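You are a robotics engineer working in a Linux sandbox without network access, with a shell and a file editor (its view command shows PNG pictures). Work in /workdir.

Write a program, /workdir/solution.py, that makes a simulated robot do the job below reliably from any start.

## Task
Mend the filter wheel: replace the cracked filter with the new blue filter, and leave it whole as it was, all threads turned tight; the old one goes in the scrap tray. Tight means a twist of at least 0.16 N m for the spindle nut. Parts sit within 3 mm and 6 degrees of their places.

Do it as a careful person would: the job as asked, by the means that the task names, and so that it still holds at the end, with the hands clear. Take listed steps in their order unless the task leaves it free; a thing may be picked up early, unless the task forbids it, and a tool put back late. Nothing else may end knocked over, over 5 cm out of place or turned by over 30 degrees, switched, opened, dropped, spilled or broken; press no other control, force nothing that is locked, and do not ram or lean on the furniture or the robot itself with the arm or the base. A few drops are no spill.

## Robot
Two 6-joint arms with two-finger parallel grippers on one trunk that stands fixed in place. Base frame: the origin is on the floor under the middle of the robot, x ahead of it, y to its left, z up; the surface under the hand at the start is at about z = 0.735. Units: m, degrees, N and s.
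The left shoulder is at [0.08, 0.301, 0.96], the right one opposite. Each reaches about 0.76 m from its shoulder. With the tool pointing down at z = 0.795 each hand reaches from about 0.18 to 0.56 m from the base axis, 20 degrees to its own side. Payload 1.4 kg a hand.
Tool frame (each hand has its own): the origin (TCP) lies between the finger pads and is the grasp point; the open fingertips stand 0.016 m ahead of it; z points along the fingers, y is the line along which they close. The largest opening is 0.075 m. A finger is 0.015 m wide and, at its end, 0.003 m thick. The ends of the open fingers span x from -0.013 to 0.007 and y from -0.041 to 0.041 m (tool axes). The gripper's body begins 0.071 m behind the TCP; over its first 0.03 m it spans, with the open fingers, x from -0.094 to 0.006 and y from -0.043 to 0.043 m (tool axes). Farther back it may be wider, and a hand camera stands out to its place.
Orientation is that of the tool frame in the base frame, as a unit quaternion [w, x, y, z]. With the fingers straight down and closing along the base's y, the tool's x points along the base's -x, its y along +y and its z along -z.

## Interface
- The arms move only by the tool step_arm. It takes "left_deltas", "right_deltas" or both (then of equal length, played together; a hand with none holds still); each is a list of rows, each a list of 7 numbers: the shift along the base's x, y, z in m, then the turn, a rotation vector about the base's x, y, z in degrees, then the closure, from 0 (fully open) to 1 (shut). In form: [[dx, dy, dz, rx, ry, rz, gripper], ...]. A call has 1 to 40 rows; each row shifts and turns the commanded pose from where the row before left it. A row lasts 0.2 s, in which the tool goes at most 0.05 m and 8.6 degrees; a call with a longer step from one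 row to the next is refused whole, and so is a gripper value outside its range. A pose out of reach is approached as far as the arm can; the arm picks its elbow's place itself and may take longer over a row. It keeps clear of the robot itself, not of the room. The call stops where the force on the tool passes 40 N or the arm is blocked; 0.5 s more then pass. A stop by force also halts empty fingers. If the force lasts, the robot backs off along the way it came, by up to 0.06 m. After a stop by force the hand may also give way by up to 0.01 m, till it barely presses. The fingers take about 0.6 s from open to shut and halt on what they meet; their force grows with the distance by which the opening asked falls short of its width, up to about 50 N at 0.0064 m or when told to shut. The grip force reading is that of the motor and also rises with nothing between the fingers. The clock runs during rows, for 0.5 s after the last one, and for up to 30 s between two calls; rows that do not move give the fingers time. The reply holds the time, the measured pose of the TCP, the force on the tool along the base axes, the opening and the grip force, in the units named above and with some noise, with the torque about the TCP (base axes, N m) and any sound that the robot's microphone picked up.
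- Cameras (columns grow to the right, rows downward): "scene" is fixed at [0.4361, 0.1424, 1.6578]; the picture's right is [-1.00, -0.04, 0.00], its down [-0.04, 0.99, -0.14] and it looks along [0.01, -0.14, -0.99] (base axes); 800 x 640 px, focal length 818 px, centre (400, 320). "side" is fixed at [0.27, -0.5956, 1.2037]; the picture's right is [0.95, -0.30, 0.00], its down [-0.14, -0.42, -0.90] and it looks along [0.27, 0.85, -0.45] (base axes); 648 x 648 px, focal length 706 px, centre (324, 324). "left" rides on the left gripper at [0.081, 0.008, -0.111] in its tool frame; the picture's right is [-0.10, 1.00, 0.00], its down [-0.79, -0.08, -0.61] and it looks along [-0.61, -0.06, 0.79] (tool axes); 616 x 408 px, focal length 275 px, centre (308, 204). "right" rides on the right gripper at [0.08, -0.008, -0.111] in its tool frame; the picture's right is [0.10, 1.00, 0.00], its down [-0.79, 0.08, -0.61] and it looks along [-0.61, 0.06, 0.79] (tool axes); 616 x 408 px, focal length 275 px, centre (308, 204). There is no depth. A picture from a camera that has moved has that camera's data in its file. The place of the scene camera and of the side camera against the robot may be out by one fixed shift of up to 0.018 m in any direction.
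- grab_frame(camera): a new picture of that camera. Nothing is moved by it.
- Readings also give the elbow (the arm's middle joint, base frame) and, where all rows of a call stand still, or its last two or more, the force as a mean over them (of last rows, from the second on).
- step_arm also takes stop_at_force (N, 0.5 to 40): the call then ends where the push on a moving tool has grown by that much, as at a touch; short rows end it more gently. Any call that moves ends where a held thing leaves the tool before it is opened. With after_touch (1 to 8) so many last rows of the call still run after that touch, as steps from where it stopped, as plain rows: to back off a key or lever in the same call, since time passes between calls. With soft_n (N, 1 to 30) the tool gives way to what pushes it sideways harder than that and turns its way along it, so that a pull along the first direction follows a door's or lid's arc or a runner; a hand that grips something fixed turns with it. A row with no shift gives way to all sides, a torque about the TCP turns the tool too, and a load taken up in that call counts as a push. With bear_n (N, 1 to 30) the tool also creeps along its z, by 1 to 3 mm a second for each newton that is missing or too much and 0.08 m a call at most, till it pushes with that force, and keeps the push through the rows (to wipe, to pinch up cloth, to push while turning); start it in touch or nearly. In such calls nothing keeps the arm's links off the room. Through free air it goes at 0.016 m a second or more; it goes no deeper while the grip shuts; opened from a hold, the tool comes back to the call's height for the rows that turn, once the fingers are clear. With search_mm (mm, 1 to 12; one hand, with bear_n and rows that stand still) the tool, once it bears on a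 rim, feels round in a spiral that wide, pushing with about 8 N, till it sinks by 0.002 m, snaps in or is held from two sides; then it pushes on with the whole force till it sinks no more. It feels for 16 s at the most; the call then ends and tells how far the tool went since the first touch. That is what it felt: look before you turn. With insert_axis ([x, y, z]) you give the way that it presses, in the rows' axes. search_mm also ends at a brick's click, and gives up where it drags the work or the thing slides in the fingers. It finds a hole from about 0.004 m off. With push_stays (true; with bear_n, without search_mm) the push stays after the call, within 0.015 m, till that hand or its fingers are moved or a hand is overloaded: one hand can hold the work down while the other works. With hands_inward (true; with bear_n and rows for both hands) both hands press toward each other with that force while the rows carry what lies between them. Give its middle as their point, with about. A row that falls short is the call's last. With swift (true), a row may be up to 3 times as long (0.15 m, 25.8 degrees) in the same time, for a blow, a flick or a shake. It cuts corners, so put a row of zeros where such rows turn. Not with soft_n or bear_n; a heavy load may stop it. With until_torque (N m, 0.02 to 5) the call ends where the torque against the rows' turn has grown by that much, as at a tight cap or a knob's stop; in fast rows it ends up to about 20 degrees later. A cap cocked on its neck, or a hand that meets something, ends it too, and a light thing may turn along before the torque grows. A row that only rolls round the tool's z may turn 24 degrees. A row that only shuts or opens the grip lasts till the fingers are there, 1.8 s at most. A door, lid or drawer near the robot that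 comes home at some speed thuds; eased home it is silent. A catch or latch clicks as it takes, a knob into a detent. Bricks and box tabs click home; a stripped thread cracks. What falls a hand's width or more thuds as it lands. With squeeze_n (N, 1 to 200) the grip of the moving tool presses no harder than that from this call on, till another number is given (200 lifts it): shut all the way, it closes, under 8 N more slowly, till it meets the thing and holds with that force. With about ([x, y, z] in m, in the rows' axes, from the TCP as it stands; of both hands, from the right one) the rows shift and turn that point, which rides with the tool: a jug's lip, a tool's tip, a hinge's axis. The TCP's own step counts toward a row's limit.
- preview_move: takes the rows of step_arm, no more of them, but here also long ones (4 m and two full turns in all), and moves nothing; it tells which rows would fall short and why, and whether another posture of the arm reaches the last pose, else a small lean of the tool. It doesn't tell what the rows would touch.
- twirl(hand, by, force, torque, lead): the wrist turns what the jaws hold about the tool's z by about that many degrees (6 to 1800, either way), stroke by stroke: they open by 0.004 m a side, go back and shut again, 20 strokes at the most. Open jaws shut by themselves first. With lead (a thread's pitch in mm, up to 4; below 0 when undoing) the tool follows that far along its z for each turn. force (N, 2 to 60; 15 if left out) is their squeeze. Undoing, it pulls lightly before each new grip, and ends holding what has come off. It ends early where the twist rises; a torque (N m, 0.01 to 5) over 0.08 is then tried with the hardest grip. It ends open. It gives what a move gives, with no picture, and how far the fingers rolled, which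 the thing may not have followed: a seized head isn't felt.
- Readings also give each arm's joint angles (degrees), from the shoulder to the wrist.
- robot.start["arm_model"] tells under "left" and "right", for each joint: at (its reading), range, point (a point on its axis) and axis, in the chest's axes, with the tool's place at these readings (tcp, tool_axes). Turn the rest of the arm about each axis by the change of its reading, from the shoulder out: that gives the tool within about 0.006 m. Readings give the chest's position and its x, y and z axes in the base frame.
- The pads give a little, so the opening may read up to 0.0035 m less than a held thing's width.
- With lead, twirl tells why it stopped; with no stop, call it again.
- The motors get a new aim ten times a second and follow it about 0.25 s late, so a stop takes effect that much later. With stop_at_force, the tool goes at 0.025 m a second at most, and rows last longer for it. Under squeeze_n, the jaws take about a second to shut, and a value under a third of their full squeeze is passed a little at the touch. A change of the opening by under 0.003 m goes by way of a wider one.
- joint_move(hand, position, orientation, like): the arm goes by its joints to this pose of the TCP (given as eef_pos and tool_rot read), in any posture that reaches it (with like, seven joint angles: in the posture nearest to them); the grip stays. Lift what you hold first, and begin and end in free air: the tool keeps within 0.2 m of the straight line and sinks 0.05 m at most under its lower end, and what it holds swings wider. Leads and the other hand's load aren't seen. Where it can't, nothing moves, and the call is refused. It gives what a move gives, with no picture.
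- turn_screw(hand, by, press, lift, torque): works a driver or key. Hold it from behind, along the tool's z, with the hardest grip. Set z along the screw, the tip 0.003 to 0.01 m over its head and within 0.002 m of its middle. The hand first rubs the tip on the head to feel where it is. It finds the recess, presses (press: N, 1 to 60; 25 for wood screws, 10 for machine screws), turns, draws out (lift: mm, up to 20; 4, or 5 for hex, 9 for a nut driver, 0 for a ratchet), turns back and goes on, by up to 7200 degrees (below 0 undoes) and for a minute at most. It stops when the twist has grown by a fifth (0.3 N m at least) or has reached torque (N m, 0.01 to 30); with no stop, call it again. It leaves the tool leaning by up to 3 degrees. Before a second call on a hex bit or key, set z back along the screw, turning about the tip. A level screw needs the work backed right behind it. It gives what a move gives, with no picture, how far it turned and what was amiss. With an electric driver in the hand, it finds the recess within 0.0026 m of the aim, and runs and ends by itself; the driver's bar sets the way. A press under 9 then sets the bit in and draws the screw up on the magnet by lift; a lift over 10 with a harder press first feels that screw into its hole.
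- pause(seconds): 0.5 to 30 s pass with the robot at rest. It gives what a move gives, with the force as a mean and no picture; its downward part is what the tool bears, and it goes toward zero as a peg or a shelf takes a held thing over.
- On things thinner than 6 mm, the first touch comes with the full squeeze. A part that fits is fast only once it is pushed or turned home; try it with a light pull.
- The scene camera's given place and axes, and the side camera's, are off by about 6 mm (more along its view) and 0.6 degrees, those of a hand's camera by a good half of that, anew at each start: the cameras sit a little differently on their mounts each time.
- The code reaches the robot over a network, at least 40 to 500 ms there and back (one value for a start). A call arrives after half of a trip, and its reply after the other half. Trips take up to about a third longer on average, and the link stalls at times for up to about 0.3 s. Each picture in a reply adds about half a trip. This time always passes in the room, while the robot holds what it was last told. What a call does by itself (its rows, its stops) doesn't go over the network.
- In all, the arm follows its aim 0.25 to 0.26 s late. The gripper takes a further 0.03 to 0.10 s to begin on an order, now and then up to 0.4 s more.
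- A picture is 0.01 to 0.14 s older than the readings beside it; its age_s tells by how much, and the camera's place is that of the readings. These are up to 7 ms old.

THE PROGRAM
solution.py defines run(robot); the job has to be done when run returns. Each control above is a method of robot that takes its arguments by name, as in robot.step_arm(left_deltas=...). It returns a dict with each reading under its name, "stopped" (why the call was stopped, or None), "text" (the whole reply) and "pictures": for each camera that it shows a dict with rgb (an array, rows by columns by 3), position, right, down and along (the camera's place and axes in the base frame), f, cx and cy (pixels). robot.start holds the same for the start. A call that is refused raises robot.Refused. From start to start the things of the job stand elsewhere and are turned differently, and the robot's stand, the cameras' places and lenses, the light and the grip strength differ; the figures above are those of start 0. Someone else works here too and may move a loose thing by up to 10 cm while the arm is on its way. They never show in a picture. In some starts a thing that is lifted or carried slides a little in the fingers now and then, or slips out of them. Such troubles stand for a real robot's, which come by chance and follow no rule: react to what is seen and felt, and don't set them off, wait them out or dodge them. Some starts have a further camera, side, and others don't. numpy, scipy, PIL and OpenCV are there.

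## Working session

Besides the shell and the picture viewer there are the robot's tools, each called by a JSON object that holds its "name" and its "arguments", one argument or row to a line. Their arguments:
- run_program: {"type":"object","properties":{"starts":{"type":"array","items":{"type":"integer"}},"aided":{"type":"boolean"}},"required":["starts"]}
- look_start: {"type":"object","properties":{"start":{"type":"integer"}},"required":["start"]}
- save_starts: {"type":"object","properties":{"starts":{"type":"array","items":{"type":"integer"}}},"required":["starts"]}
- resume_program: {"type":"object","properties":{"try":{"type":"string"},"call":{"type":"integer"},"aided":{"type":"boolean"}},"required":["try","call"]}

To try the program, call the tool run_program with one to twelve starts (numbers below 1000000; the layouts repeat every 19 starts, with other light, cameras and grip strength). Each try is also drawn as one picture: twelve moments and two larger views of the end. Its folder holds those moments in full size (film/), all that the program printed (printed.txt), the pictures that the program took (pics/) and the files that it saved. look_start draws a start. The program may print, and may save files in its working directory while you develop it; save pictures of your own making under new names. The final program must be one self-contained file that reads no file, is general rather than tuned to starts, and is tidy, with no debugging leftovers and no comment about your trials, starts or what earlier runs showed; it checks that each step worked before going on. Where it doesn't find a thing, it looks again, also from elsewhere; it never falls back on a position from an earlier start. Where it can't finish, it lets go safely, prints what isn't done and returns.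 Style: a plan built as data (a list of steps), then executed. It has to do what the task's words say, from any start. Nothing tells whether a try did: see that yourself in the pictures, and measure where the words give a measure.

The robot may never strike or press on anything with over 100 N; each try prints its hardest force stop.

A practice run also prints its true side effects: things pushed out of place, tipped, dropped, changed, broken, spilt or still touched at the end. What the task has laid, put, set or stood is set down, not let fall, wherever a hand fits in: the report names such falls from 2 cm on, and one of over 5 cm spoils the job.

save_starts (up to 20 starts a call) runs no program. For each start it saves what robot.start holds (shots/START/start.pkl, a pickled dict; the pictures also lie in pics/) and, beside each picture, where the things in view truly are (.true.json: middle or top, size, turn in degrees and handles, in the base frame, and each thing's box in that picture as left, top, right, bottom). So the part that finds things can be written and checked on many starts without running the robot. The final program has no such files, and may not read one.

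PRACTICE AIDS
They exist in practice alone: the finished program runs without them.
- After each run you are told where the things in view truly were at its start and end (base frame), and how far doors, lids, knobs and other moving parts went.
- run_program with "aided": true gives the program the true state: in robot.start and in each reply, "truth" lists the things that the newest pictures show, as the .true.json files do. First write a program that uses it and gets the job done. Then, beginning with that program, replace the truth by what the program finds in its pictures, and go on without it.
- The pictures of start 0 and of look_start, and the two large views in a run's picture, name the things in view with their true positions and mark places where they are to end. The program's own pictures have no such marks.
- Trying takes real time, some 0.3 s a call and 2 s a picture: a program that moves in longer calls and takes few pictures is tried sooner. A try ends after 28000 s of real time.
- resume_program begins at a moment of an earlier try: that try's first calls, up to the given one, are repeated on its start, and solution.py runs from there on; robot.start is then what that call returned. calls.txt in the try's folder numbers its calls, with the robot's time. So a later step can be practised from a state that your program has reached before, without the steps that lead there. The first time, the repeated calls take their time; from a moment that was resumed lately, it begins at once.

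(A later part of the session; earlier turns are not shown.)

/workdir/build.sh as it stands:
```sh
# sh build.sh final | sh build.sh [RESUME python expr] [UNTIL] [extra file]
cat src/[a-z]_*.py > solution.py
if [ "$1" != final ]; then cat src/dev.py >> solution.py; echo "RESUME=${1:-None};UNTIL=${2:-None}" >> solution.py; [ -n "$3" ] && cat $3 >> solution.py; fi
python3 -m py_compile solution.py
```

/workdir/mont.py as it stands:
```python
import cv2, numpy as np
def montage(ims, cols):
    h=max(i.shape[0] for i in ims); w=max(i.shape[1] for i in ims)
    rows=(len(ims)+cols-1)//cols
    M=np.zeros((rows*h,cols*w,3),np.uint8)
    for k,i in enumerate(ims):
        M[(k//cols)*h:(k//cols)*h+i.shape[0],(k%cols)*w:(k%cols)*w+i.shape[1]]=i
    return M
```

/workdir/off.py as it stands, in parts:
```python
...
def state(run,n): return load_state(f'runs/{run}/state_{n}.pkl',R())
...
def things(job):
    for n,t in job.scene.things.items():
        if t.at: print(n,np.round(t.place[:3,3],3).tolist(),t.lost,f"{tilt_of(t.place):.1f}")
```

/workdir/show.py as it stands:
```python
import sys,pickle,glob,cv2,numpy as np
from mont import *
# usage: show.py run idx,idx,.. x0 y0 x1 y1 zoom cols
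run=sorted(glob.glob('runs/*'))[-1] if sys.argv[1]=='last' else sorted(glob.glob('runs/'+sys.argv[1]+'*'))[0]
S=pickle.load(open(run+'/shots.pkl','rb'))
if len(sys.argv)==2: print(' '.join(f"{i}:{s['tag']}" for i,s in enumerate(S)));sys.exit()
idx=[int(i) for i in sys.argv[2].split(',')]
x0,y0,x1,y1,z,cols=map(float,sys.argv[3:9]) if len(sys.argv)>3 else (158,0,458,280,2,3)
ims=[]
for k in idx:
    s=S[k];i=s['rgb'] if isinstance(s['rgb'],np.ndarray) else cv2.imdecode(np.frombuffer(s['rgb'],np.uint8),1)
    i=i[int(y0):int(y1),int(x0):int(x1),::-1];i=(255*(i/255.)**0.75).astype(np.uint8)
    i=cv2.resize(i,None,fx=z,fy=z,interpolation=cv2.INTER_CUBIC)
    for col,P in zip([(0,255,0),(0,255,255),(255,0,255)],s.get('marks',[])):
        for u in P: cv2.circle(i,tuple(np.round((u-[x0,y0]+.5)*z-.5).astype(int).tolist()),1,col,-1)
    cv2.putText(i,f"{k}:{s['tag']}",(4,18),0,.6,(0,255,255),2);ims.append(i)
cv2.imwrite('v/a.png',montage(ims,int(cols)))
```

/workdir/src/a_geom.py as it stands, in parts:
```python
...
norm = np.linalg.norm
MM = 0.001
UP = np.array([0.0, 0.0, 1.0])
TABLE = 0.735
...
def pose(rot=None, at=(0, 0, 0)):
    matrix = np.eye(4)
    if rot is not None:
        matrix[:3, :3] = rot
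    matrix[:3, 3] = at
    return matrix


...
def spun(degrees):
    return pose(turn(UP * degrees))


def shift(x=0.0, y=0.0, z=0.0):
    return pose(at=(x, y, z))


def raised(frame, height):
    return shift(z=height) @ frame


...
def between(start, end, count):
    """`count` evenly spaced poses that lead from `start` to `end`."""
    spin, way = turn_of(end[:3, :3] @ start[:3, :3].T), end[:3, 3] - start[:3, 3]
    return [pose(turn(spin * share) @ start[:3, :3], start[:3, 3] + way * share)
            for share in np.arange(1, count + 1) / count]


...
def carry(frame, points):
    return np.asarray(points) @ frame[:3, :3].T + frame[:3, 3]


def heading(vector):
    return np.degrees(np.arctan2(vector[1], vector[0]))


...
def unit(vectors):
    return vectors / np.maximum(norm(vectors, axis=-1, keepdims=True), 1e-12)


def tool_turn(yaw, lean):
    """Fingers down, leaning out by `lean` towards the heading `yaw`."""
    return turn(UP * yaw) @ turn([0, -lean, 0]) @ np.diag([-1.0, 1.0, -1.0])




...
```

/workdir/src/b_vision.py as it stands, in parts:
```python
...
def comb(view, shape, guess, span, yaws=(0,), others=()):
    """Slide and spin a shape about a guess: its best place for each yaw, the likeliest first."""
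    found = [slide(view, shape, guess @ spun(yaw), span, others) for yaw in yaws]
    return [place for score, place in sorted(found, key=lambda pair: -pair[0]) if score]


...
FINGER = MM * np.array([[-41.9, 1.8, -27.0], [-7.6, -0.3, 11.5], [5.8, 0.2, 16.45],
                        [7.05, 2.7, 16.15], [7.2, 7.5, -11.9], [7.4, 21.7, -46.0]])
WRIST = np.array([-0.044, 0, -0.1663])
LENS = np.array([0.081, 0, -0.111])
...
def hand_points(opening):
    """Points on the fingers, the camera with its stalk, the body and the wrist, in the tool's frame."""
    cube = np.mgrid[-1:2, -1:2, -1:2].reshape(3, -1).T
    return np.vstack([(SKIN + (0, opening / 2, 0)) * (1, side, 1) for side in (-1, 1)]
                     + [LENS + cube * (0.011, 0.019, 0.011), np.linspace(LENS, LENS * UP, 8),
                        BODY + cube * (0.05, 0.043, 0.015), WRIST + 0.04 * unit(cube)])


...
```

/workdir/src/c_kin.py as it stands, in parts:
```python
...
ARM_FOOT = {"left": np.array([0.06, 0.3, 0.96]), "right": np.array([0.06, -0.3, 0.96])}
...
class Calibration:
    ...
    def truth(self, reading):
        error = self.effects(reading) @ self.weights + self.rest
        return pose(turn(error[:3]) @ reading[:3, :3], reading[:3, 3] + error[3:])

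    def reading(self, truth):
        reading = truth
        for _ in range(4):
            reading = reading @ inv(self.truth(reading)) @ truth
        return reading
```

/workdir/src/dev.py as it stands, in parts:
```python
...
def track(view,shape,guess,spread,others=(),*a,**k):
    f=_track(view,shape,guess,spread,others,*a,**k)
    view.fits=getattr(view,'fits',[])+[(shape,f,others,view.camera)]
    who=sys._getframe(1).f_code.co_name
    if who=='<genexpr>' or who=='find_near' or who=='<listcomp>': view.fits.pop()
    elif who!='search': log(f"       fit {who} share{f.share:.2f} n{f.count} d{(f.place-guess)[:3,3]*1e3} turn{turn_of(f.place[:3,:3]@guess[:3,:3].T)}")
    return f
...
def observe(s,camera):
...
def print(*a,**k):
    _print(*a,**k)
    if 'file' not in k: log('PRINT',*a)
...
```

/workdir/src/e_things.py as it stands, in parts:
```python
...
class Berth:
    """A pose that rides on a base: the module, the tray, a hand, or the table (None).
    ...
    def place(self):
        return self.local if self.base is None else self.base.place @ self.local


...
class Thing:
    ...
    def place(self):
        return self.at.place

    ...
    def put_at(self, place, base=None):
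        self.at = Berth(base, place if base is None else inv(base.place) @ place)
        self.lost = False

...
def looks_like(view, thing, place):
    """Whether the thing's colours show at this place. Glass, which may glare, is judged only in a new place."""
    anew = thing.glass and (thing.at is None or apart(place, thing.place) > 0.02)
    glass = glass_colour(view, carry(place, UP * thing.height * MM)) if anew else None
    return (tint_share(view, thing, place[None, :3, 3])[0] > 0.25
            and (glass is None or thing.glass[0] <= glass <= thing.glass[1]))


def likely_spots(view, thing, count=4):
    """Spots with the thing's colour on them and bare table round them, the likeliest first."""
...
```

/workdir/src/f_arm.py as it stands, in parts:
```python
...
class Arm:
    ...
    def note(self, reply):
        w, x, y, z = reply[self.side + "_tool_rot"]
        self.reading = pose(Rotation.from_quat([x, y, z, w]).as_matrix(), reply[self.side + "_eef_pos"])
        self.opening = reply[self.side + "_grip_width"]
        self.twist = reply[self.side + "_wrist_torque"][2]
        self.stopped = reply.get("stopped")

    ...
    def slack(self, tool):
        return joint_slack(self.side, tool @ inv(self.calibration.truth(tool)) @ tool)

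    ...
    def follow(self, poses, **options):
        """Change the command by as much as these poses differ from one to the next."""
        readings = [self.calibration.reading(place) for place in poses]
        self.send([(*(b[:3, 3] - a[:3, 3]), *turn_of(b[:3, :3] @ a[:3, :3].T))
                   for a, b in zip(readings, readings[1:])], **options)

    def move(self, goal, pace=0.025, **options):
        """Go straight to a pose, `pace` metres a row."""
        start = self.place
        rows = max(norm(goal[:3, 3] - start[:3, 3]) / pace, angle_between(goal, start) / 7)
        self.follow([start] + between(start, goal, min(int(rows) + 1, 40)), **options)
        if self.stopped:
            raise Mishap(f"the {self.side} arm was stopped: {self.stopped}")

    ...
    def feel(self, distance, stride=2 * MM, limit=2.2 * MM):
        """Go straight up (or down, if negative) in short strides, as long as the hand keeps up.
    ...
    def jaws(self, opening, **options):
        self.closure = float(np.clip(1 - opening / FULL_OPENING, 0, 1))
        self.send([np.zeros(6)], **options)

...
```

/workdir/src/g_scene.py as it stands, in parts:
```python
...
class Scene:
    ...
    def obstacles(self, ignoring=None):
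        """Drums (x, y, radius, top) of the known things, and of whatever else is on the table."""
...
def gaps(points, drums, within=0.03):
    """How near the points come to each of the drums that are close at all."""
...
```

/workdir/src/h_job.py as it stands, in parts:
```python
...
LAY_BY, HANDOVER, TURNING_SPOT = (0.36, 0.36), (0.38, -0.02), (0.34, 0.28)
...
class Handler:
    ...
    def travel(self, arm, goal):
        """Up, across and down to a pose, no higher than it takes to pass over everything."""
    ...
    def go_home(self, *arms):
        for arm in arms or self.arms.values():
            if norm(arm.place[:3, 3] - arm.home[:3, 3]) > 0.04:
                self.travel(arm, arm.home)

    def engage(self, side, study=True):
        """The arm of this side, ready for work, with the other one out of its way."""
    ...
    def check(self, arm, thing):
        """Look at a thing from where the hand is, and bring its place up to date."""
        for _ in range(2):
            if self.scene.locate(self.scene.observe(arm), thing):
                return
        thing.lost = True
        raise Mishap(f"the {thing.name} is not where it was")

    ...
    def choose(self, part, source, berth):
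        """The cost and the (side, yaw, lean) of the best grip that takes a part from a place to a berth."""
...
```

View /workdir/start0/pics/000_side.png

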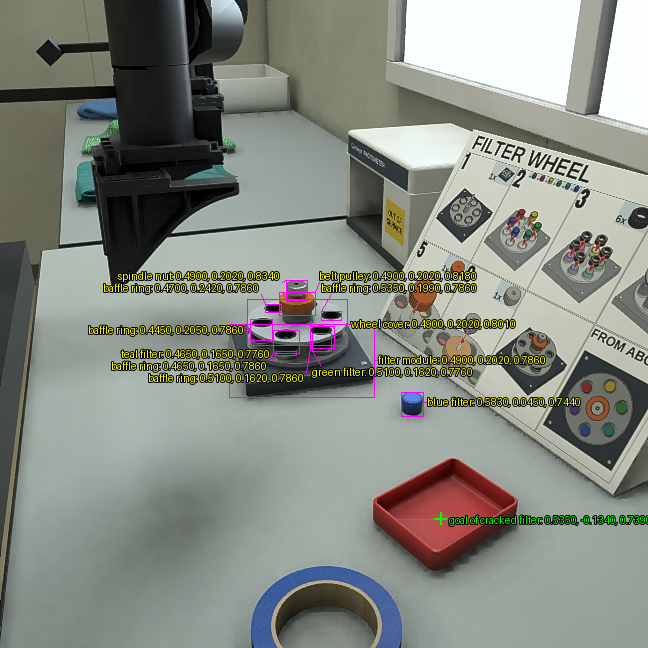

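```bash
cd /workdir && ls shots shots/5 shots/5/pics; python3 - <<'E'
import json,glob,numpy as np
for d in sorted(glob.glob('/workdir/shots/*'),key=lambda s:int(s.split('/')[-1])):
    T=json.load(open(glob.glob(d+'/pics/*scene*.true.json')[0]))
    T=T if isinstance(T,list) else T.get('things',T)
    f=[t for t in T if t['name']=='blue filter'];m=[t for t in T if t['name']=='filter module'];tr=[t for t in T if 'tray' in t['name']]
    out=d.split('/')[-1]
    for x in (f[:1]+m+tr):
        c=np.array(x['centre']);out+=f" | {x['name'][:6]} {c[:2]} rl{np.linalg.norm(c[:2]-(.06,.3)):.3f} rr{np.linalg.norm(c[:2]-(.06,-.3)):.3f}"
    print(out)
E
```

```text
shots:
0
1
10
11
12
13
14
15
16
17
18
19
2
24
28
3
4
43
47
5
6
62
7
8
9

shots/5:
pics
start.pkl

shots/5/pics:
000_left.json
000_left.png
000_left.true.json
000_right.json
000_right.png
000_right.true.json
000_scene.json
000_scene.png
000_scene.true.json
000_side.json
000_side.png
000_side.true.json
0 | blue f [0.583 0.045] rl0.582 rr0.627 | filter [0.49  0.202] rl0.441 rr0.661
1 | blue f [ 0.579 -0.062] rl0.633 rr0.571 | filter [0.514 0.092] rl0.499 rr0.600
2 | blue f [ 0.564 -0.073] rl0.627 rr0.553 | filter [0.512 0.176] rl0.469 rr0.656
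3 | blue f [ 0.496 -0.033] rl0.549 rr0.511 | filter [0.531 0.198] rl0.482 rr0.685
4 | blue f [0.534 0.041] rl0.540 rr0.584 | filter [0.539 0.208] rl0.488 rr0.698
5 | blue f [0.76  0.084] rl0.733 rr0.798 | filter [0.541 0.162] rl0.500 rr0.667
6 | blue f [ 0.541 -0.026] rl0.581 rr0.554 | filter [0.545 0.126] rl0.515 rr0.646
7 | blue f [0.381 0.11 ] rl0.373 rr0.521 | filter [0.528 0.209] rl0.477 rr0.691
8 | blue f [ 0.54  -0.018] rl0.576 rr0.557 | filter [0.495 0.144] rl0.462 rr0.622
9 | blue f [ 0.689 -0.205] rl0.807 rr0.636 | filter [0.539 0.185] rl0.493 rr0.682
10 | blue f [ 0.643 -0.03 ] rl0.670 rr0.642 | filter [0.517 0.167] rl0.476 rr0.653
11 | blue f [ 0.552 -0.119] rl0.646 rr0.524 | filter [0.511 0.062] rl0.510 rr0.578
12 | blue f [ 0.541 -0.088] rl0.618 rr0.526 | filter [0.537 0.092] rl0.520 rr0.617
13 | blue f [ 0.499 -0.011] rl0.538 rr0.526 | filter [0.51  0.287] rl0.450 rr0.740
14 | blue f [ 0.52  -0.087] rl0.601 rr0.507 | filter [0.434 0.322] rl0.375 rr0.726
15 | blue f [ 0.543 -0.017] rl0.578 rr0.560 | filter [0.435 0.244] rl0.379 rr0.661
16 | blue f [0.666 0.096] rl0.639 rr0.724 | filter [0.481 0.211] rl0.430 rr0.662
17 | blue f [0.631 0.137] rl0.594 rr0.719 | filter [0.407 0.19 ] rl0.364 rr0.600
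18 | blue f [ 0.535 -0.04 ] rl0.584 rr0.542 | filter [0.457 0.169] rl0.418 rr0.614
19 | blue f [0.583 0.046] rl0.581 rr0.627 | filter [0.49  0.202] rl0.441 rr0.661
24 | blue f [0.76  0.084] rl0.733 rr0.798 | filter [0.541 0.162] rl0.500 rr0.667
28 | blue f [ 0.689 -0.205] rl0.807 rr0.636 | filter [0.539 0.185] rl0.493 rr0.682
43 | blue f [0.76  0.084] rl0.733 rr0.798 | filter [0.541 0.162] rl0.500 rr0.667
47 | blue f [ 0.689 -0.205] rl0.807 rr0.636 | filter [0.539 0.185] rl0.493 rr0.682
62 | blue f [0.76  0.084] rl0.733 rr0.798 | filter [0.541 0.162] rl0.500 rr0.667
```

View /workdir/shots/5/pics/000_scene.png

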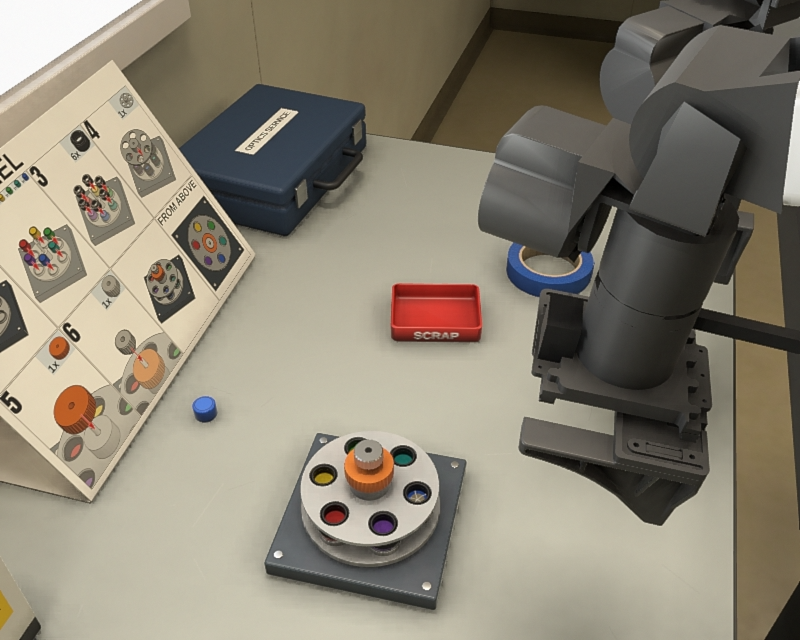

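View /workdir/shots/5/pics/000_side.png

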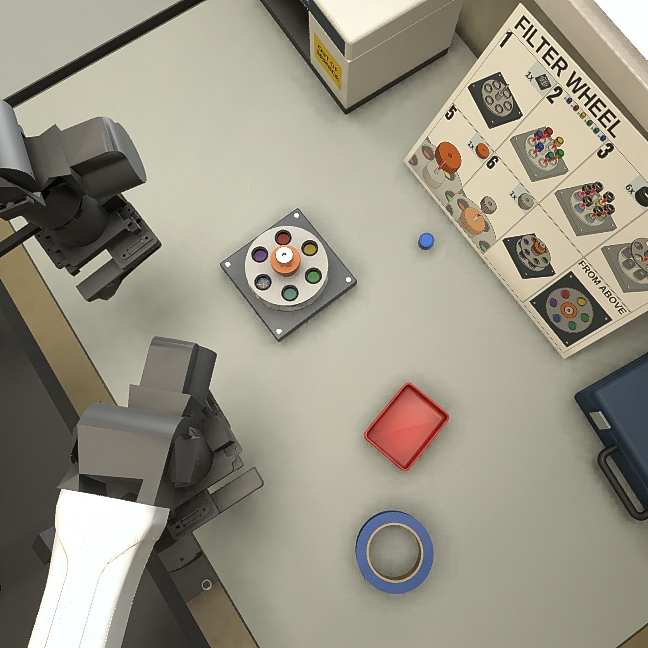

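```bash
cd /workdir && python3 - <<'E'
import pickle,numpy as np
s=pickle.load(open('shots/5/start.pkl','rb'))
for k,v in s['arm_model']['left'].items(): print(k,v)
print(s['chest position'])
E
```

```text
at [12.45, 8.3, 0.0, 92.72, 79.37, 90.09, 12.24]
range [[-148.0, 173.0], [-88.0, 118.0], [0.0, 0.0], [2.0, 175.0], [-88.0, 88.0], [2.0, 178.0], [-118.0, 118.0]]
point [[0.06, 0.3, -0.0409], [0.0795, 0.2957, 0.0], [0.0795, 0.2957, 0.0], [0.1167, 0.2874, 0.2612], [0.3628, 0.2331, 0.2733], [0.4008, 0.2247, 0.1991], [0.362, 0.2334, 0.164]]
axis [[0.0, 0.0, -1.0], [0.2156, 0.9765, 0.0], [0.0, 0.0, 0.0], [0.2156, 0.9765, 0.0], [0.2156, 0.9765, 0.0], [0.9765, -0.2156, -0.0068], [0.0063, -0.003, 1.0]]
slides [False, False, False, False, False, False, False]
tcp [0.3172, 0.2339, 0.0333]
tool_axes [[-1.0, 0.0038, 0.0063], [0.0038, 1.0, 0.0029], [-0.0063, 0.003, -1.0]]
[-0.0002, -0.0001, 0.9601]
```

```bash
cd /workdir && grep -n "STEP" runs/027_start100/log.txt | head -3; grep -n "STEP" runs/028_start100/log.txt | head; python3 - <<'E'
from off import *
job=state('027_start100',1);things(job)
arm=job.arms['left'];p=job.scene.things['new filter']
TIP=FINGER[2]*(1,0,1)
import time
known,unknown=job.scene.obstacles(p)
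for d in (-0.008,-0.004,0,0.02,0.04,0.06,0.08):
  spot=p.place[:3,3]+UP*.018-d*unit((p.place[:3,3]-ARM_FOOT['left'])*(1,1,0))
  for roll in (-90,90):
    yaw=heading(spot-ARM_FOOT['left'])
    T=[(lean,pose(tool_turn(yaw,lean),spot)@spun(roll)@shift(*-TIP)) for lean in range(30,72,2)]
    T=[(l,t) for l,t in T if arm.slack(t)>3]
    if not T: print(d,roll,None);continue
    l,t=T[0];P=carry(t,hand_points(0));C=carry(t,[WRIST+(0,0,z) for z in (.04,0,-.04,-.074)])
    print(d,roll,l,'%.1f'%arm.slack(t),'gap %.0f %.0f'%(gaps(P,known).min(initial=1)*1e3,gaps(P,unknown).min(initial=1)*1e3),'wrist %.0f'%(gaps(C,known,.1).min()*1e3),'low',np.sort(P[:,2])[0]-TABLE,carry(t,LENS),(arm.calibration.truth(t)-t)[:3,3]*1e3)
for x in (0.68,0.66,0.64,0.62):
  for y in (0.06,0.03,0,-0.03):
    b=Berth(None,pose(None,(x,y,TABLE)));t=time.time();print(x,y,job.choose(p,b,Berth(None,pose(None,(*HANDOVER,TABLE)))),'%.1f'%(time.time()-t))
E
```

```text
1:STEP 0 survey scrap tray, new filter call 0 real 0s
23:STEP 1 unscrew spindle nut call 16 real 18s
1:STEP end call 16
module [0.554, 0.155, 0.735] False 0.0
scrap tray [0.573, -0.149, 0.735] False 0.0
new filter [0.774, 0.077, 0.735] False 0.0
cracked filter [0.51, 0.152, 0.767] False 0.0
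baffle ring [0.51, 0.152, 0.778] False 0.0
wheel cover [0.554, 0.155, 0.791] False 0.0
belt pulley [0.554, 0.155, 0.811] False 0.0
spindle nut [0.554, 0.155, 0.825] False 0.0
-0.008 -90 None
-0.008 90 None
-0.004 -90 None
-0.004 90 70 3.3 gap -1 1000 wrist 24 low 0.007502878840035643 [0.69 0.18 0.8 ] [ 7.09 -5.36 22.38]
0 -90 68 4.0 gap -1 1000 wrist 24 low 0.010890440847849625 [0.64 0.04 0.8 ] [ 9.61 -3.51 28.45]
0 90 66 3.6 gap 6 1000 wrist 32 low 0.014286664758346945 [0.69 0.18 0.8 ] [ 7.71 -5.68 21.93]
0.02 -90 56 5.0 gap 17 1000 wrist 37 low 0.015929356425142704 [0.63 0.04 0.82] [12.68 -4.48 26.19]
0.02 90 54 3.4 gap 20 1000 wrist 50 low 0.015991989690875452 [0.68 0.19 0.83] [ 9.29 -6.64 20.06]
0.04 -90 48 5.0 gap 13 1000 wrist 50 low 0.01619424815311865 [0.62 0.05 0.84] [14.43 -5.13 24.08]
0.04 90 48 5.6 gap 13 1000 wrist 53 low 0.01619424815311865 [0.67 0.19 0.84] [ 9.98 -7.23 18.55]
0.06 -90 42 5.7 gap 9 1000 wrist 52 low 0.016416290810474354 [0.61 0.05 0.85] [15.59 -5.64 22.12]
0.06 90 42 6.2 gap 9 1000 wrist 64 low 0.016416290810474354 [0.66 0.19 0.85] [10.53 -7.76 17.01]
0.08 -90 36 5.2 gap 3 1000 wrist 57 low 0.01665568491712277 [0.6  0.05 0.86] [16.56 -6.1  20.07]
0.08 90 36 5.7 gap 3 1000 wrist 61 low 0.01665568491712277 [0.65 0.2  0.86] [10.95 -8.23 15.42]
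0.68 0.06 (np.float64(117.36475765339193), ('left', np.int64(10), 51)) 1.7
0.68 0.03 (np.float64(137.77235543519694), ('left', np.int64(0), 51)) 1.6
0.68 0 (np.float64(146.54007794715488), ('left', np.int64(-20), 51)) 1.5
0.68 -0.03 (np.float64(9.634655877786585), ('right', np.int64(20), 51)) 1.6
0.66 0.06 (np.float64(11.355554318542115), ('left', np.int64(0), 45)) 1.8
0.66 0.03 (np.float64(9.206189751180435), ('left', np.int64(0), 51)) 1.6
0.66 0 (np.float64(9.169064536618825), ('right', np.int64(30), 51)) 1.6
0.66 -0.03 (np.float64(8.379018530204132), ('right', np.int64(20), 51)) 1.6
0.64 0.06 (np.float64(12.429184153341243), ('right', np.int64(40), 51)) 1.9
0.64 0.03 (np.float64(8.241346876219382), ('left', np.int64(-10), 41)) 1.8
0.64 0 (np.float64(8.215742727034485), ('right', np.int64(30), 48)) 1.7
0.64 -0.03 (np.float64(7.71521439371157), ('right', np.int64(20), 45)) 1.6
0.62 0.06 (np.float64(13.019493848899925), ('right', np.int64(60), 51)) 2.1
0.62 0.03 (np.float64(5.8341322558691235), ('left', np.int64(-20), 37)) 1.3
0.62 0 (np.float64(7.151834661234563), ('right', np.int64(30), 45)) 1.6
0.62 -0.03 (np.float64(6.654758752389781), ('right', np.int64(30), 41)) 1.5
```

```bash
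cd /workdir && cat > x_drag.py <<'E'
TIP=FINGER[2]*(1,0,1)
def pressing(arm, spot, roll):
    yaw = heading(spot - ARM_FOOT[arm.side])
    tools = [pose(tool_turn(yaw, lean), spot) @ spun(roll) @ shift(*-TIP) for lean in range(30, 66, 2)]
    return next((tool for tool in tools if arm.slack(tool) > 4), tools[-1])
def tr():
    return [(t['centre'],t['tilt']) for t in DEV['truth'] if t['name']=='blue filter' and t['centre'][2]<.76]
def extra(job):
    p=job.scene.things['new filter'];arm=job.engage('left');arm.jaws(0,squeeze_n=20);target=np.array([.66,.03,TABLE])
    for pull in range(4):
        top=lambda h=0:p.place[:3,3]+UP*(p.height*MM+h)
        job.travel(arm,raised(pressing(arm,top(),90),.05))
        for h in (.03,.015,.008):
            job.check(arm,p);print(h,p.place[:3,3]*1e3,tr(),'slack %.1f'%arm.slack(arm.place),DEV['reply'].get('left_joint angles'))
            arm.move(raised(pressing(arm,top(),90),h),.008)
        job.check(arm,p)
        ok=arm.feel(-.018,2*MM,2.5*MM);job.check(arm,p);print('felt',ok,(carry(arm.place,TIP)-top())*1e3,tr())
        arm.follow([arm.place,raised(arm.place,-2*MM)])
        way=(target-p.place[:3,3])*(1,1,0);way=unit(way)*min(norm(way),.04);tip=carry(arm.place,TIP)
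        path=[pressing(arm,tip+way*s,90) for s in np.linspace(0,1,13)]
        for k in range(0,12,3):
            arm.follow([raised(t,0) for t in path[k:k+4]])
            v=job.scene.observe(arm);print('  drag',k,(carry(arm.place,TIP)-tip)*1e3,tr(),DEV['reply'].get('left_wrist_force'))
        arm.move(raised(arm.place,.03),.006)
        p.put_at(pose(None,p.place[:3,3]+way))
        job.check(arm,p);print('after',p.place[:3,3]*1e3,tr())
        if norm(p.place[:2,3]-target[:2])<.015: break
    arm.move(raised(arm.place,.12));job.go_home()
E
sh build.sh "('027_start100',1)" 1 x_drag.py
```

```text
(no output)
```

{"name": "resume_program", "arguments": {
  "try": "027_start100",
  "call": 16,
  "aided": true
}}

```text
start 100: the program crashed; ended at 40 s after 9 calls; force stops 0; side effects: none; picture: runs/030_start100/film.png
truly, at the start (base frame, m): filter module middle [0.541, 0.162, 0.786], turned -86.0 degrees; blue filter middle [0.76, 0.084, 0.744], turned 83.0 degrees; baffle ring middle [0.496, 0.159, 0.786], turned -86.0 degrees; teal filter middle [0.521, 0.121, 0.776], turned -86.0 degrees; baffle ring middle [0.521, 0.121, 0.786], turned -86.0 degrees; green filter middle [0.566, 0.124, 0.776], turned -86.0 degrees; baffle ring middle [0.566, 0.124, 0.786], turned -86.0 degrees; yellow filter middle [0.586, 0.165, 0.776], turned -86.0 degrees; baffle ring middle [0.586, 0.165, 0.786], turned -86.0 degrees; red filter middle [0.561, 0.202, 0.776], turned -86.0 degrees; baffle ring middle [0.561, 0.202, 0.786], turned -86.0 degrees; purple filter middle [0.516, 0.199, 0.776], turned -86.0 degrees; baffle ring middle [0.516, 0.199, 0.786], turned -86.0 degrees; wheel cover middle [0.541, 0.162, 0.801], turned -86.0 degrees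; belt pulley middle [0.541, 0.162, 0.818], turned -86.0 degrees; spindle nut middle [0.541, 0.162, 0.834], turned -86.0 degrees
truly, at the end (base frame, m): filter module middle [0.541, 0.162, 0.786], turned -86.0 degrees; blue filter middle [0.76, 0.084, 0.744], turned 83.0 degrees; baffle ring middle [0.496, 0.159, 0.786], turned -86.0 degrees; teal filter middle [0.521, 0.121, 0.776], turned -86.0 degrees; baffle ring middle [0.521, 0.121, 0.786], turned -86.0 degrees; green filter middle [0.566, 0.124, 0.776], turned -86.0 degrees; baffle ring middle [0.566, 0.124, 0.786], turned -86.0 degrees; yellow filter middle [0.586, 0.165, 0.776], turned -86.0 degrees; baffle ring middle [0.586, 0.165, 0.786], turned -86.0 degrees; red filter middle [0.561, 0.202, 0.776], turned -86.0 degrees; baffle ring middle [0.561, 0.202, 0.786], turned -86.0 degrees; purple filter middle [0.516, 0.199, 0.776], turned -86.0 degrees; baffle ring middle [0.516, 0.199, 0.786], turned -86.0 degrees; wheel cover middle [0.541, 0.162, 0.801], turned -86.0 degrees; belt pulley middle [0.541, 0.162, 0.818], turned -86.0 degrees; spindle nut middle [0.541, 0.162, 0.834], turned -86.0 degrees
0.03 [777.08  76.49 728.55] [([0.76, 0.084, 0.744], 0)] slack 5.0 None
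0.015 [789.2  72.  739.2] [([0.76, 0.084, 0.744], 0)] slack 3.0 None
Traceback (most recent call last):
  File "solution.py", line 1894, in run
    if 'extra' in globals(): extra(job)
                             ~~~~~^^^^^
  File "solution.py", line 1919, in extra
    job.check(arm,p);print(h,p.place[:3,3]*1e3,tr(),'slack %.1f'%arm.slack(arm.place),DEV['reply'].get('left_joint angles'))
    ~~~~~~~~~^^^^^^^
  File "solution.py", line 1310, in check
    raise Mishap(f"the {thing.name} is not where it was")
<run_path>.Mishap: the new filter is not where it was
```

```bash
cd /workdir && cut -c1-250 runs/030_start100/log.txt; python3 show.py 030_start100
```

```text
STEP end call 16
  17 t30 l jaws n1 cmd[0. 0. 0.] got[0.36 0.4  0.52] at[-283.88  265.29  244.42] y-0 l0 F[-0.7  0.2 -0.3] Mz-0.03 w0.0
  18 t36 l travel n25 cmd[ 486.24 -343.13 -196.05] got[ 486.08 -343.12 -176.29] at[202.21 -77.83  68.13] y-107 l63 F[ 5.2 -1.2 -1.1] Mz0.07 w0.0
  19 look#0 left extra
       new filter NOT FOUND [0.09, 0.29, 0.33]
  20 look#1 left extra
       new filter share0.87 n71 tries1 d[ 3.27 -0.85 -6.45] turn[ 1.2  -0.03  0.  ]
PRINT 0.03 [777.08  76.49 728.55] [([0.76, 0.084, 0.744], 0)] slack 5.0 None
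  21 t38 l extra n3 cmd[  4.3   -2.08 -19.71] got[  5.1   -3.24 -13.23] at[207.3  -81.07  54.9 ] y-107 l65 F[-2.7  0.8  0.8] Mz0.02 w0.0
  22 look#2 left extra
       new filter share0.84 n69 tries2 d[12.12 -4.49 10.65] turn[ 0.46 -1.2   0.03]
PRINT 0.015 [789.2  72.  739.2] [([0.76, 0.084, 0.744], 0)] slack 3.0 None
  23 t40 l extra n3 cmd[ 11.59  -3.51 -11.13] got[  4.57  -2.23 -22.73] at[211.87 -83.3   32.17] y-107 l63 F[ 0.3 -0.5 -3.7] Mz-0.03 w0.0 | left hand out of reach, approached as far as the arm can: row 3 (row 3: the arm is stretched; short by 0.004 m
  24 look#3 left extra
       new filter NOT FOUND [0.32, 0.3, 0.2]
  25 look#4 left extra
       new filter NOT FOUND [0.24, 0.33, 0.19]
0:l:extra 1:l:extra 2:l:extra 3:l:extra 4:l:extra
```

View /workdir/v/a.png

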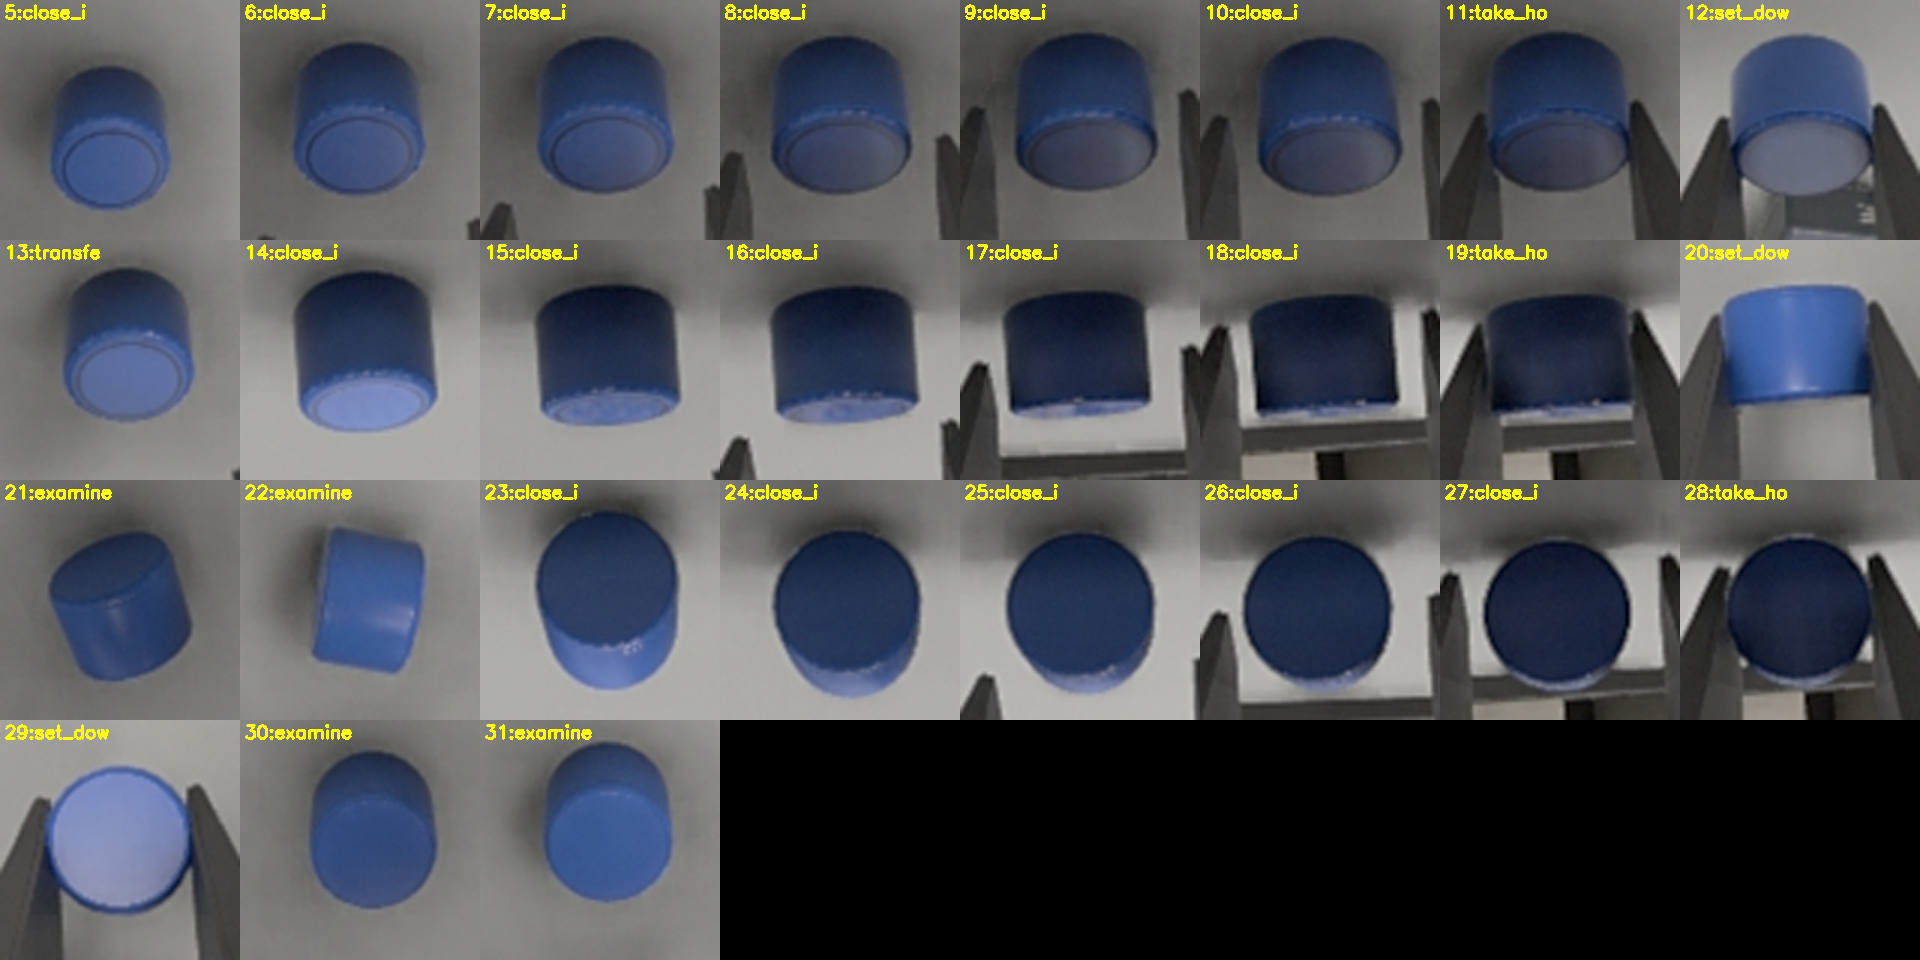

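```bash
cd /workdir && python3 show.py 030_start100 0,1,2,3 0 0 616 408 1.5 2; cat runs/030_start100/calls.txt | tail -12 | cut -c1-300
```

```text
14 20.8 s grab_frame
15 24.4 s step_arm
16 24.9 s grab_frame
17 30.2 s step_arm
18 36.0 s step_arm
19 36.1 s grab_frame
20 36.5 s grab_frame
21 38.0 s step_arm
22 38.1 s grab_frame
23 39.6 s step_arm
24 39.8 s grab_frame
25 40.2 s grab_frame
```

View /workdir/v/a.png

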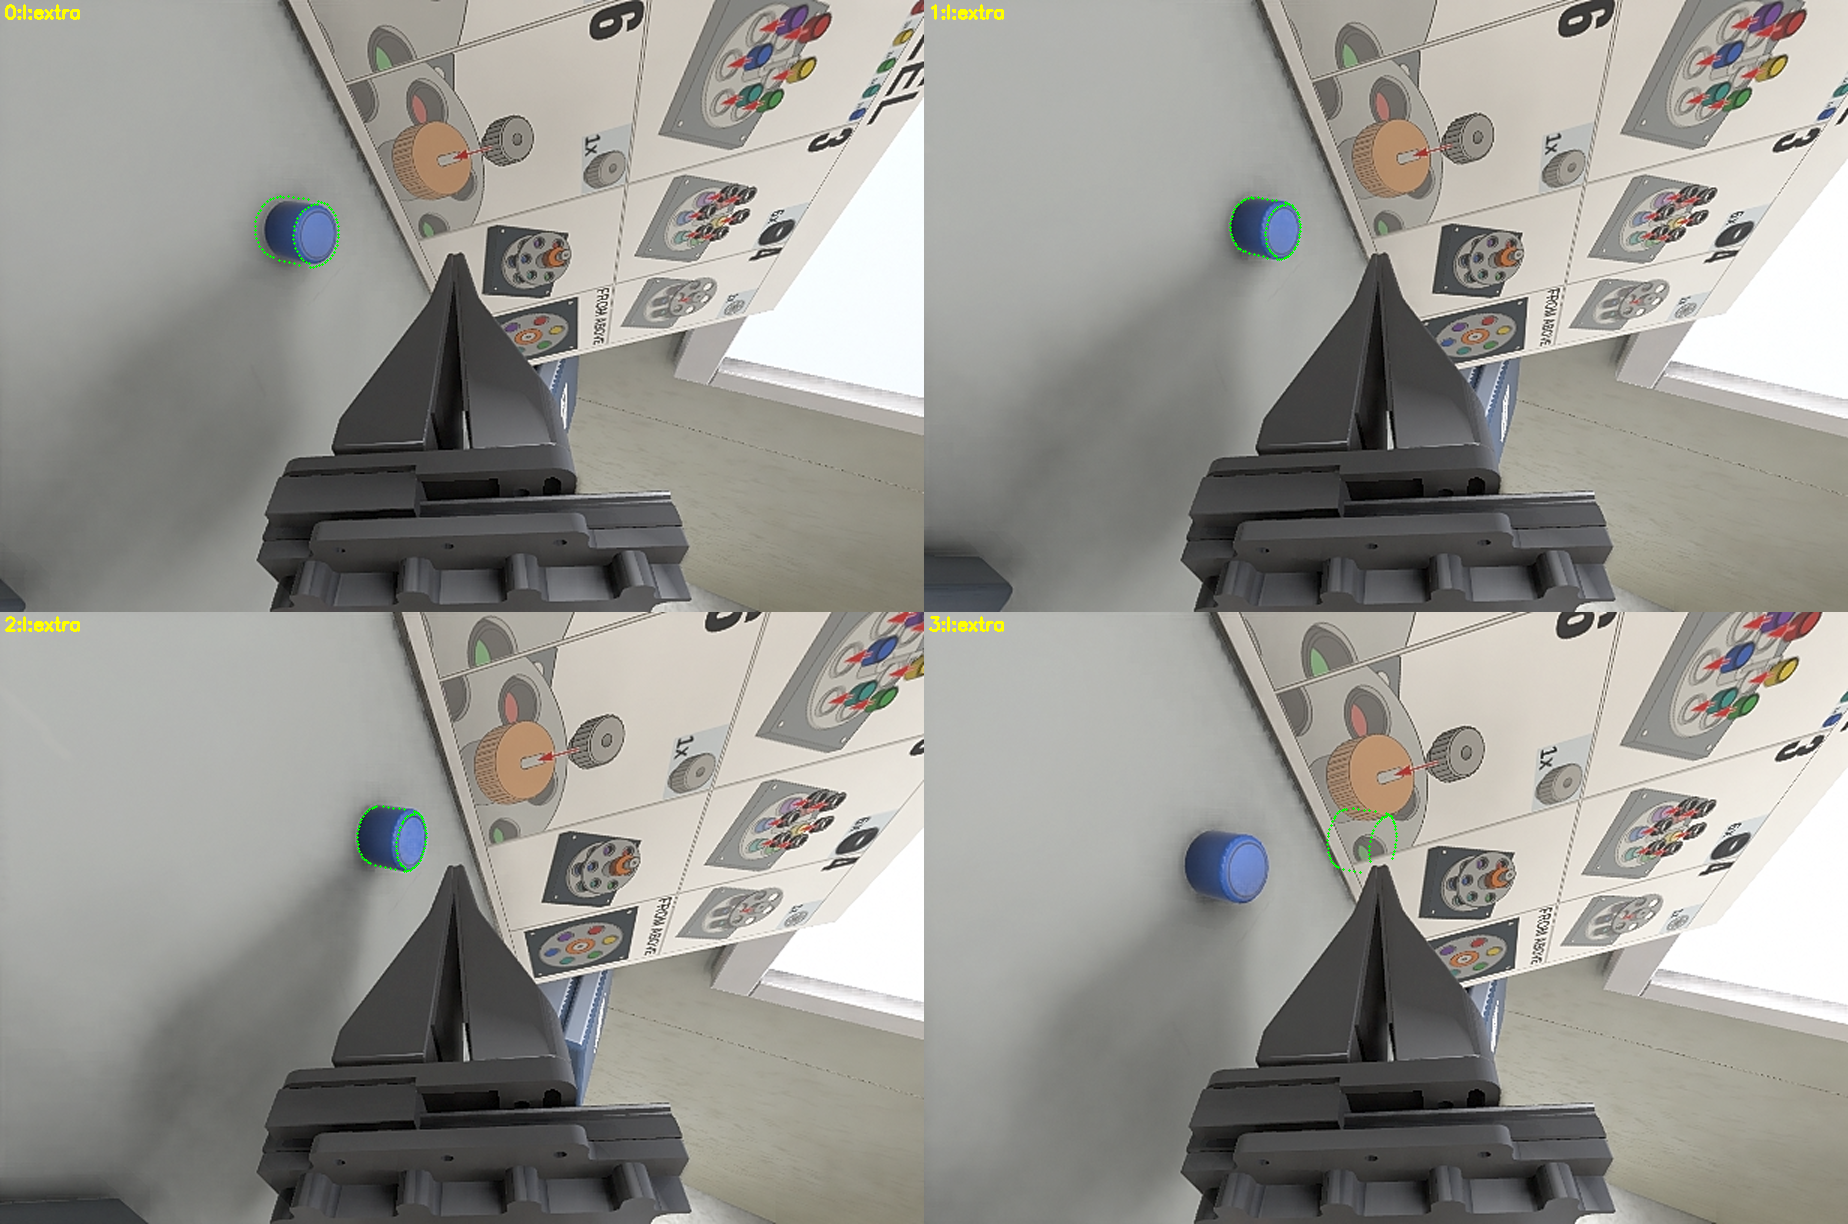

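```bash
cd /workdir && cat > x_far.py <<'E'
TIP=FINGER[2]*(1,0,1)
def rel(job,arm,p):
    v=job.scene.observe(arm);p.lost=True;best=None
    for spot in likely_spots(v,p):
        for z in (-.02,-.01,0,.01,.02):
            ray=spot+UP*.009-v.eye;g=pose(None,v.eye+ray*(ray[2]+z)/ray[2]-UP*.009)
            for s in comb(v,p.shape,g,.012):
                f=track(v,p.shape,s,(2,2,1,.01,.01,.01))
                if looks_like(v,p,f.place) and (best is None or f.count*f.share>best.count*best.share): best=f
    p.lost=False
    if best is None: return 'none'
    d=carry(best.place,(0,0,.018))-carry(arm.place,TIP);o=unit((arm.place[:3,3]-ARM_FOOT['left'])*(1,1,0))
    return f"{best.share:.2f} top-tip out{d@o*1e3:.1f} side{d@np.cross(UP,o)*1e3:.1f} up{d[2]*1e3:.1f} filter{best.place[:3,3]*1e3}"
def extra(job):
    p=job.scene.things['new filter'];arm=job.engage('left');arm.jaws(0,squeeze_n=20)
    top=p.place[:3,3]+UP*.018;o=unit((top-ARM_FOOT['left'])*(1,1,0));yaw=heading(o)
    at=lambda out,up,lean:pose(tool_turn(yaw,lean),top+o*out+UP*up)@spun(90)@shift(*-TIP)
    job.travel(arm,at(-.04,.05,64));last=at(-.04,.05,64)
    for g in ((-.04,.04,64),(-.025,.03,64),(-.015,.025,64),(-.008,.02,64),(-.003,.02,64),(0,.02,64),(.004,.02,64),(.008,.02,64)):
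        arm.follow([last]+between(last,at(*g),3));last=at(*g);print(g,DEV['reply']['text'].count('out of reach'))
        for k in range(4):
            print('   ',DEV['reply'].get('left_joint angles'),arm.reading[:3,3]*1e3,'slack%.1f'%arm.slack(arm.place),rel(job,arm,p))
            arm.note(job.arms['left'].robot.pause(seconds=1))
    arm.move(at(-.04,.1,60));job.go_home()
E
sh build.sh "('027_start100',1)" 1 x_far.py
```

```text
(no output)
```

{"name": "resume_program", "arguments": {
  "try": "027_start100",
  "call": 16
}}

```text
start 100: the program ran to its end; ended at 123 s after 77 calls; force stops 0; side effects: none; picture: runs/031_start100/film.png
truly, at the start (base frame, m): filter module middle [0.541, 0.162, 0.786], turned -86.0 degrees; blue filter middle [0.76, 0.084, 0.744], turned 83.0 degrees; baffle ring middle [0.496, 0.159, 0.786], turned -86.0 degrees; teal filter middle [0.521, 0.121, 0.776], turned -86.0 degrees; baffle ring middle [0.521, 0.121, 0.786], turned -86.0 degrees; green filter middle [0.566, 0.124, 0.776], turned -86.0 degrees; baffle ring middle [0.566, 0.124, 0.786], turned -86.0 degrees; yellow filter middle [0.586, 0.165, 0.776], turned -86.0 degrees; baffle ring middle [0.586, 0.165, 0.786], turned -86.0 degrees; red filter middle [0.561, 0.202, 0.776], turned -86.0 degrees; baffle ring middle [0.561, 0.202, 0.786], turned -86.0 degrees; purple filter middle [0.516, 0.199, 0.776], turned -86.0 degrees; baffle ring middle [0.516, 0.199, 0.786], turned -86.0 degrees; wheel cover middle [0.541, 0.162, 0.801], turned -86.0 degrees; belt pulley middle [0.541, 0.162, 0.818], turned -86.0 degrees; spindle nut middle [0.541, 0.162, 0.834], turned -86.0 degrees
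truly, at the end (base frame, m): filter module middle [0.54, 0.162, 0.786], turned -86.0 degrees; blue filter middle [0.76, 0.084, 0.744], turned 83.0 degrees; baffle ring middle [0.496, 0.159, 0.786], turned -86.0 degrees; teal filter middle [0.521, 0.122, 0.776], turned -86.0 degrees; baffle ring middle [0.52, 0.122, 0.786], turned -87.0 degrees; green filter middle [0.565, 0.125, 0.776], turned -86.0 degrees; baffle ring middle [0.565, 0.125, 0.786], turned -86.0 degrees; yellow filter middle [0.585, 0.165, 0.776], turned -86.0 degrees; baffle ring middle [0.585, 0.165, 0.786], turned -86.0 degrees; red filter middle [0.56, 0.202, 0.776], turned -86.0 degrees; baffle ring middle [0.56, 0.202, 0.786], turned -86.0 degrees; purple filter middle [0.515, 0.199, 0.776], turned -86.0 degrees; baffle ring middle [0.515, 0.199, 0.786], turned -86.0 degrees; wheel cover middle [0.54, 0.162, 0.801], turned -86.0 degrees; belt pulley middle [0.54, 0.162, 0.818], turned -86.0 degrees; spindle nut middle [0.54, 0.162, 0.834], turned -86.0 degrees
0.0, 47.1, -9.7, 94.1, -92.3] [741.9  84.2 761. ] slack7.8 0.90 top-tip out19.3 side2.1 up-15.4 filter[784.77  75.97 741.19]
(-0.003, 0.02, 64) 0
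    [22.0, 85.3, 0.0, 42.4, -7.3, 94.0, -92.4] [747.1  82.3 761. ] slack5.6 0.88 top-tip out14.2 side2.4 up-15.6 filter[785.24  76.28 741.27]
    [22.0, 85.3, 0.0, 42.4, -7.3, 94.0, -92.4] [747.1  82.4 760.9] slack5.6 0.85 top-tip out14.1 side1.9 up-15.6 filter[785.76  76.05 741.17]
    [22.0, 85.3, 0.0, 42.4, -7.3, 94.0, -92.4] [747.   82.4 760.7] slack5.6 0.88 top-tip out14.5 side1.6 up-15.7 filter[785.95  75.61 740.9 ]
    [22.0, 85.3, 0.0, 42.4, -7.3, 94.0, -92.4] [747.   82.5 760.6] slack5.6 0.88 top-tip out14.5 side2.0 up-15.2 filter[785.39  75.94 741.28]
(0, 0.02, 64) 0
    [22.0, 86.8, 0.0, 39.3, -5.6, 94.0, -92.4] [750.3  81.4 760.6] slack4.0 0.89 top-tip out12.1 side1.4 up-15.5 filter[787.13  75.34 741.14]
    [22.0, 86.8, 0.0, 39.4, -5.6, 94.0, -92.4] [750.2  81.5 760.4] slack4.1 0.91 top-tip out12.2 side1.6 up-15.1 filter[786.77  75.52 741.41]
    [22.0, 86.8, 0.0, 39.4, -5.6, 94.0, -92.4] [750.1  81.5 760.2] slack4.1 0.90 top-tip out12.9 side1.2 up-15.7 filter[787.88  74.19 740.58]
    [22.0, 86.8, 0.0, 39.4, -5.6, 94.0, -92.4] [750.1  81.6 760.1] slack4.1 0.88 top-tip out12.4 side1.4 up-14.7 filter[786.91  75.38 741.51]
(0.004, 0.02, 64) 0
    [21.9, 88.9, 0.0, 34.8, -3.2, 93.7, -92.5] [754.   80.2 760. ] slack1.9 0.86 top-tip out10.4 side2.1 up-14.4 filter[789.1   75.23 741.88]
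    [21.9, 88.9, 0.0, 35.0, -3.1, 93.6, -92.5] [753.6  80.  758.5] slack1.8 0.88 top-tip out11.1 side2.0 up-13.2 filter[789.37  74.7  741.44]
    [21.9, 88.9, 0.0, 35.0, -3.1, 93.6, -92.5] [753.5  80.1 758.4] slack1.9 0.81 top-tip out11.3 side1.7 up-13.3 filter[789.56  74.44 741.23]
    [21.9, 88.9, 0.0, 35.0, -3.1, 93.6, -92.5] [753.5  80.2 758.4] slack1.9 0.83 top-tip out11.3 side1.6 up-13.2 filter[789.59  74.47 741.35]
(0.008, 0.02, 64) 0
    [21.8, 91.4, 0.0, 30.0, 0.0, 93.5, -92.5] [756.   79.9 755.7] slack-0.4 0.75 top-tip out13.3 side1.3 up-14.5 filter[793.85  70.41 737.42]
    [21.8, 91.3, 0.0, 30.3, 0.0, 93.5, -92.5] [755.   80.5 753.5] slack-0.2 0.90 top-tip out13.1 side1.4 up-7.6 filter[792.42  73.85 741.83]
    [21.8, 91.3, 0.0, 30.3, 0.0, 93.5, -92.5] [755.   80.6 753.6] slack-0.2 0.81 top-tip out13.1 side1.0 up-7.9 filter[792.68  73.78 741.69]
    [21.8, 91.3, 0.0, 30.3, 0.0, 93.5, -92.5] [755.   80.6 753.7] slack-0.2 0.78 top-tip out15.5 side0.7 up-10.4 filter[795.13  69.98 739.34]
Done t=123 calls=93 pics=31
```

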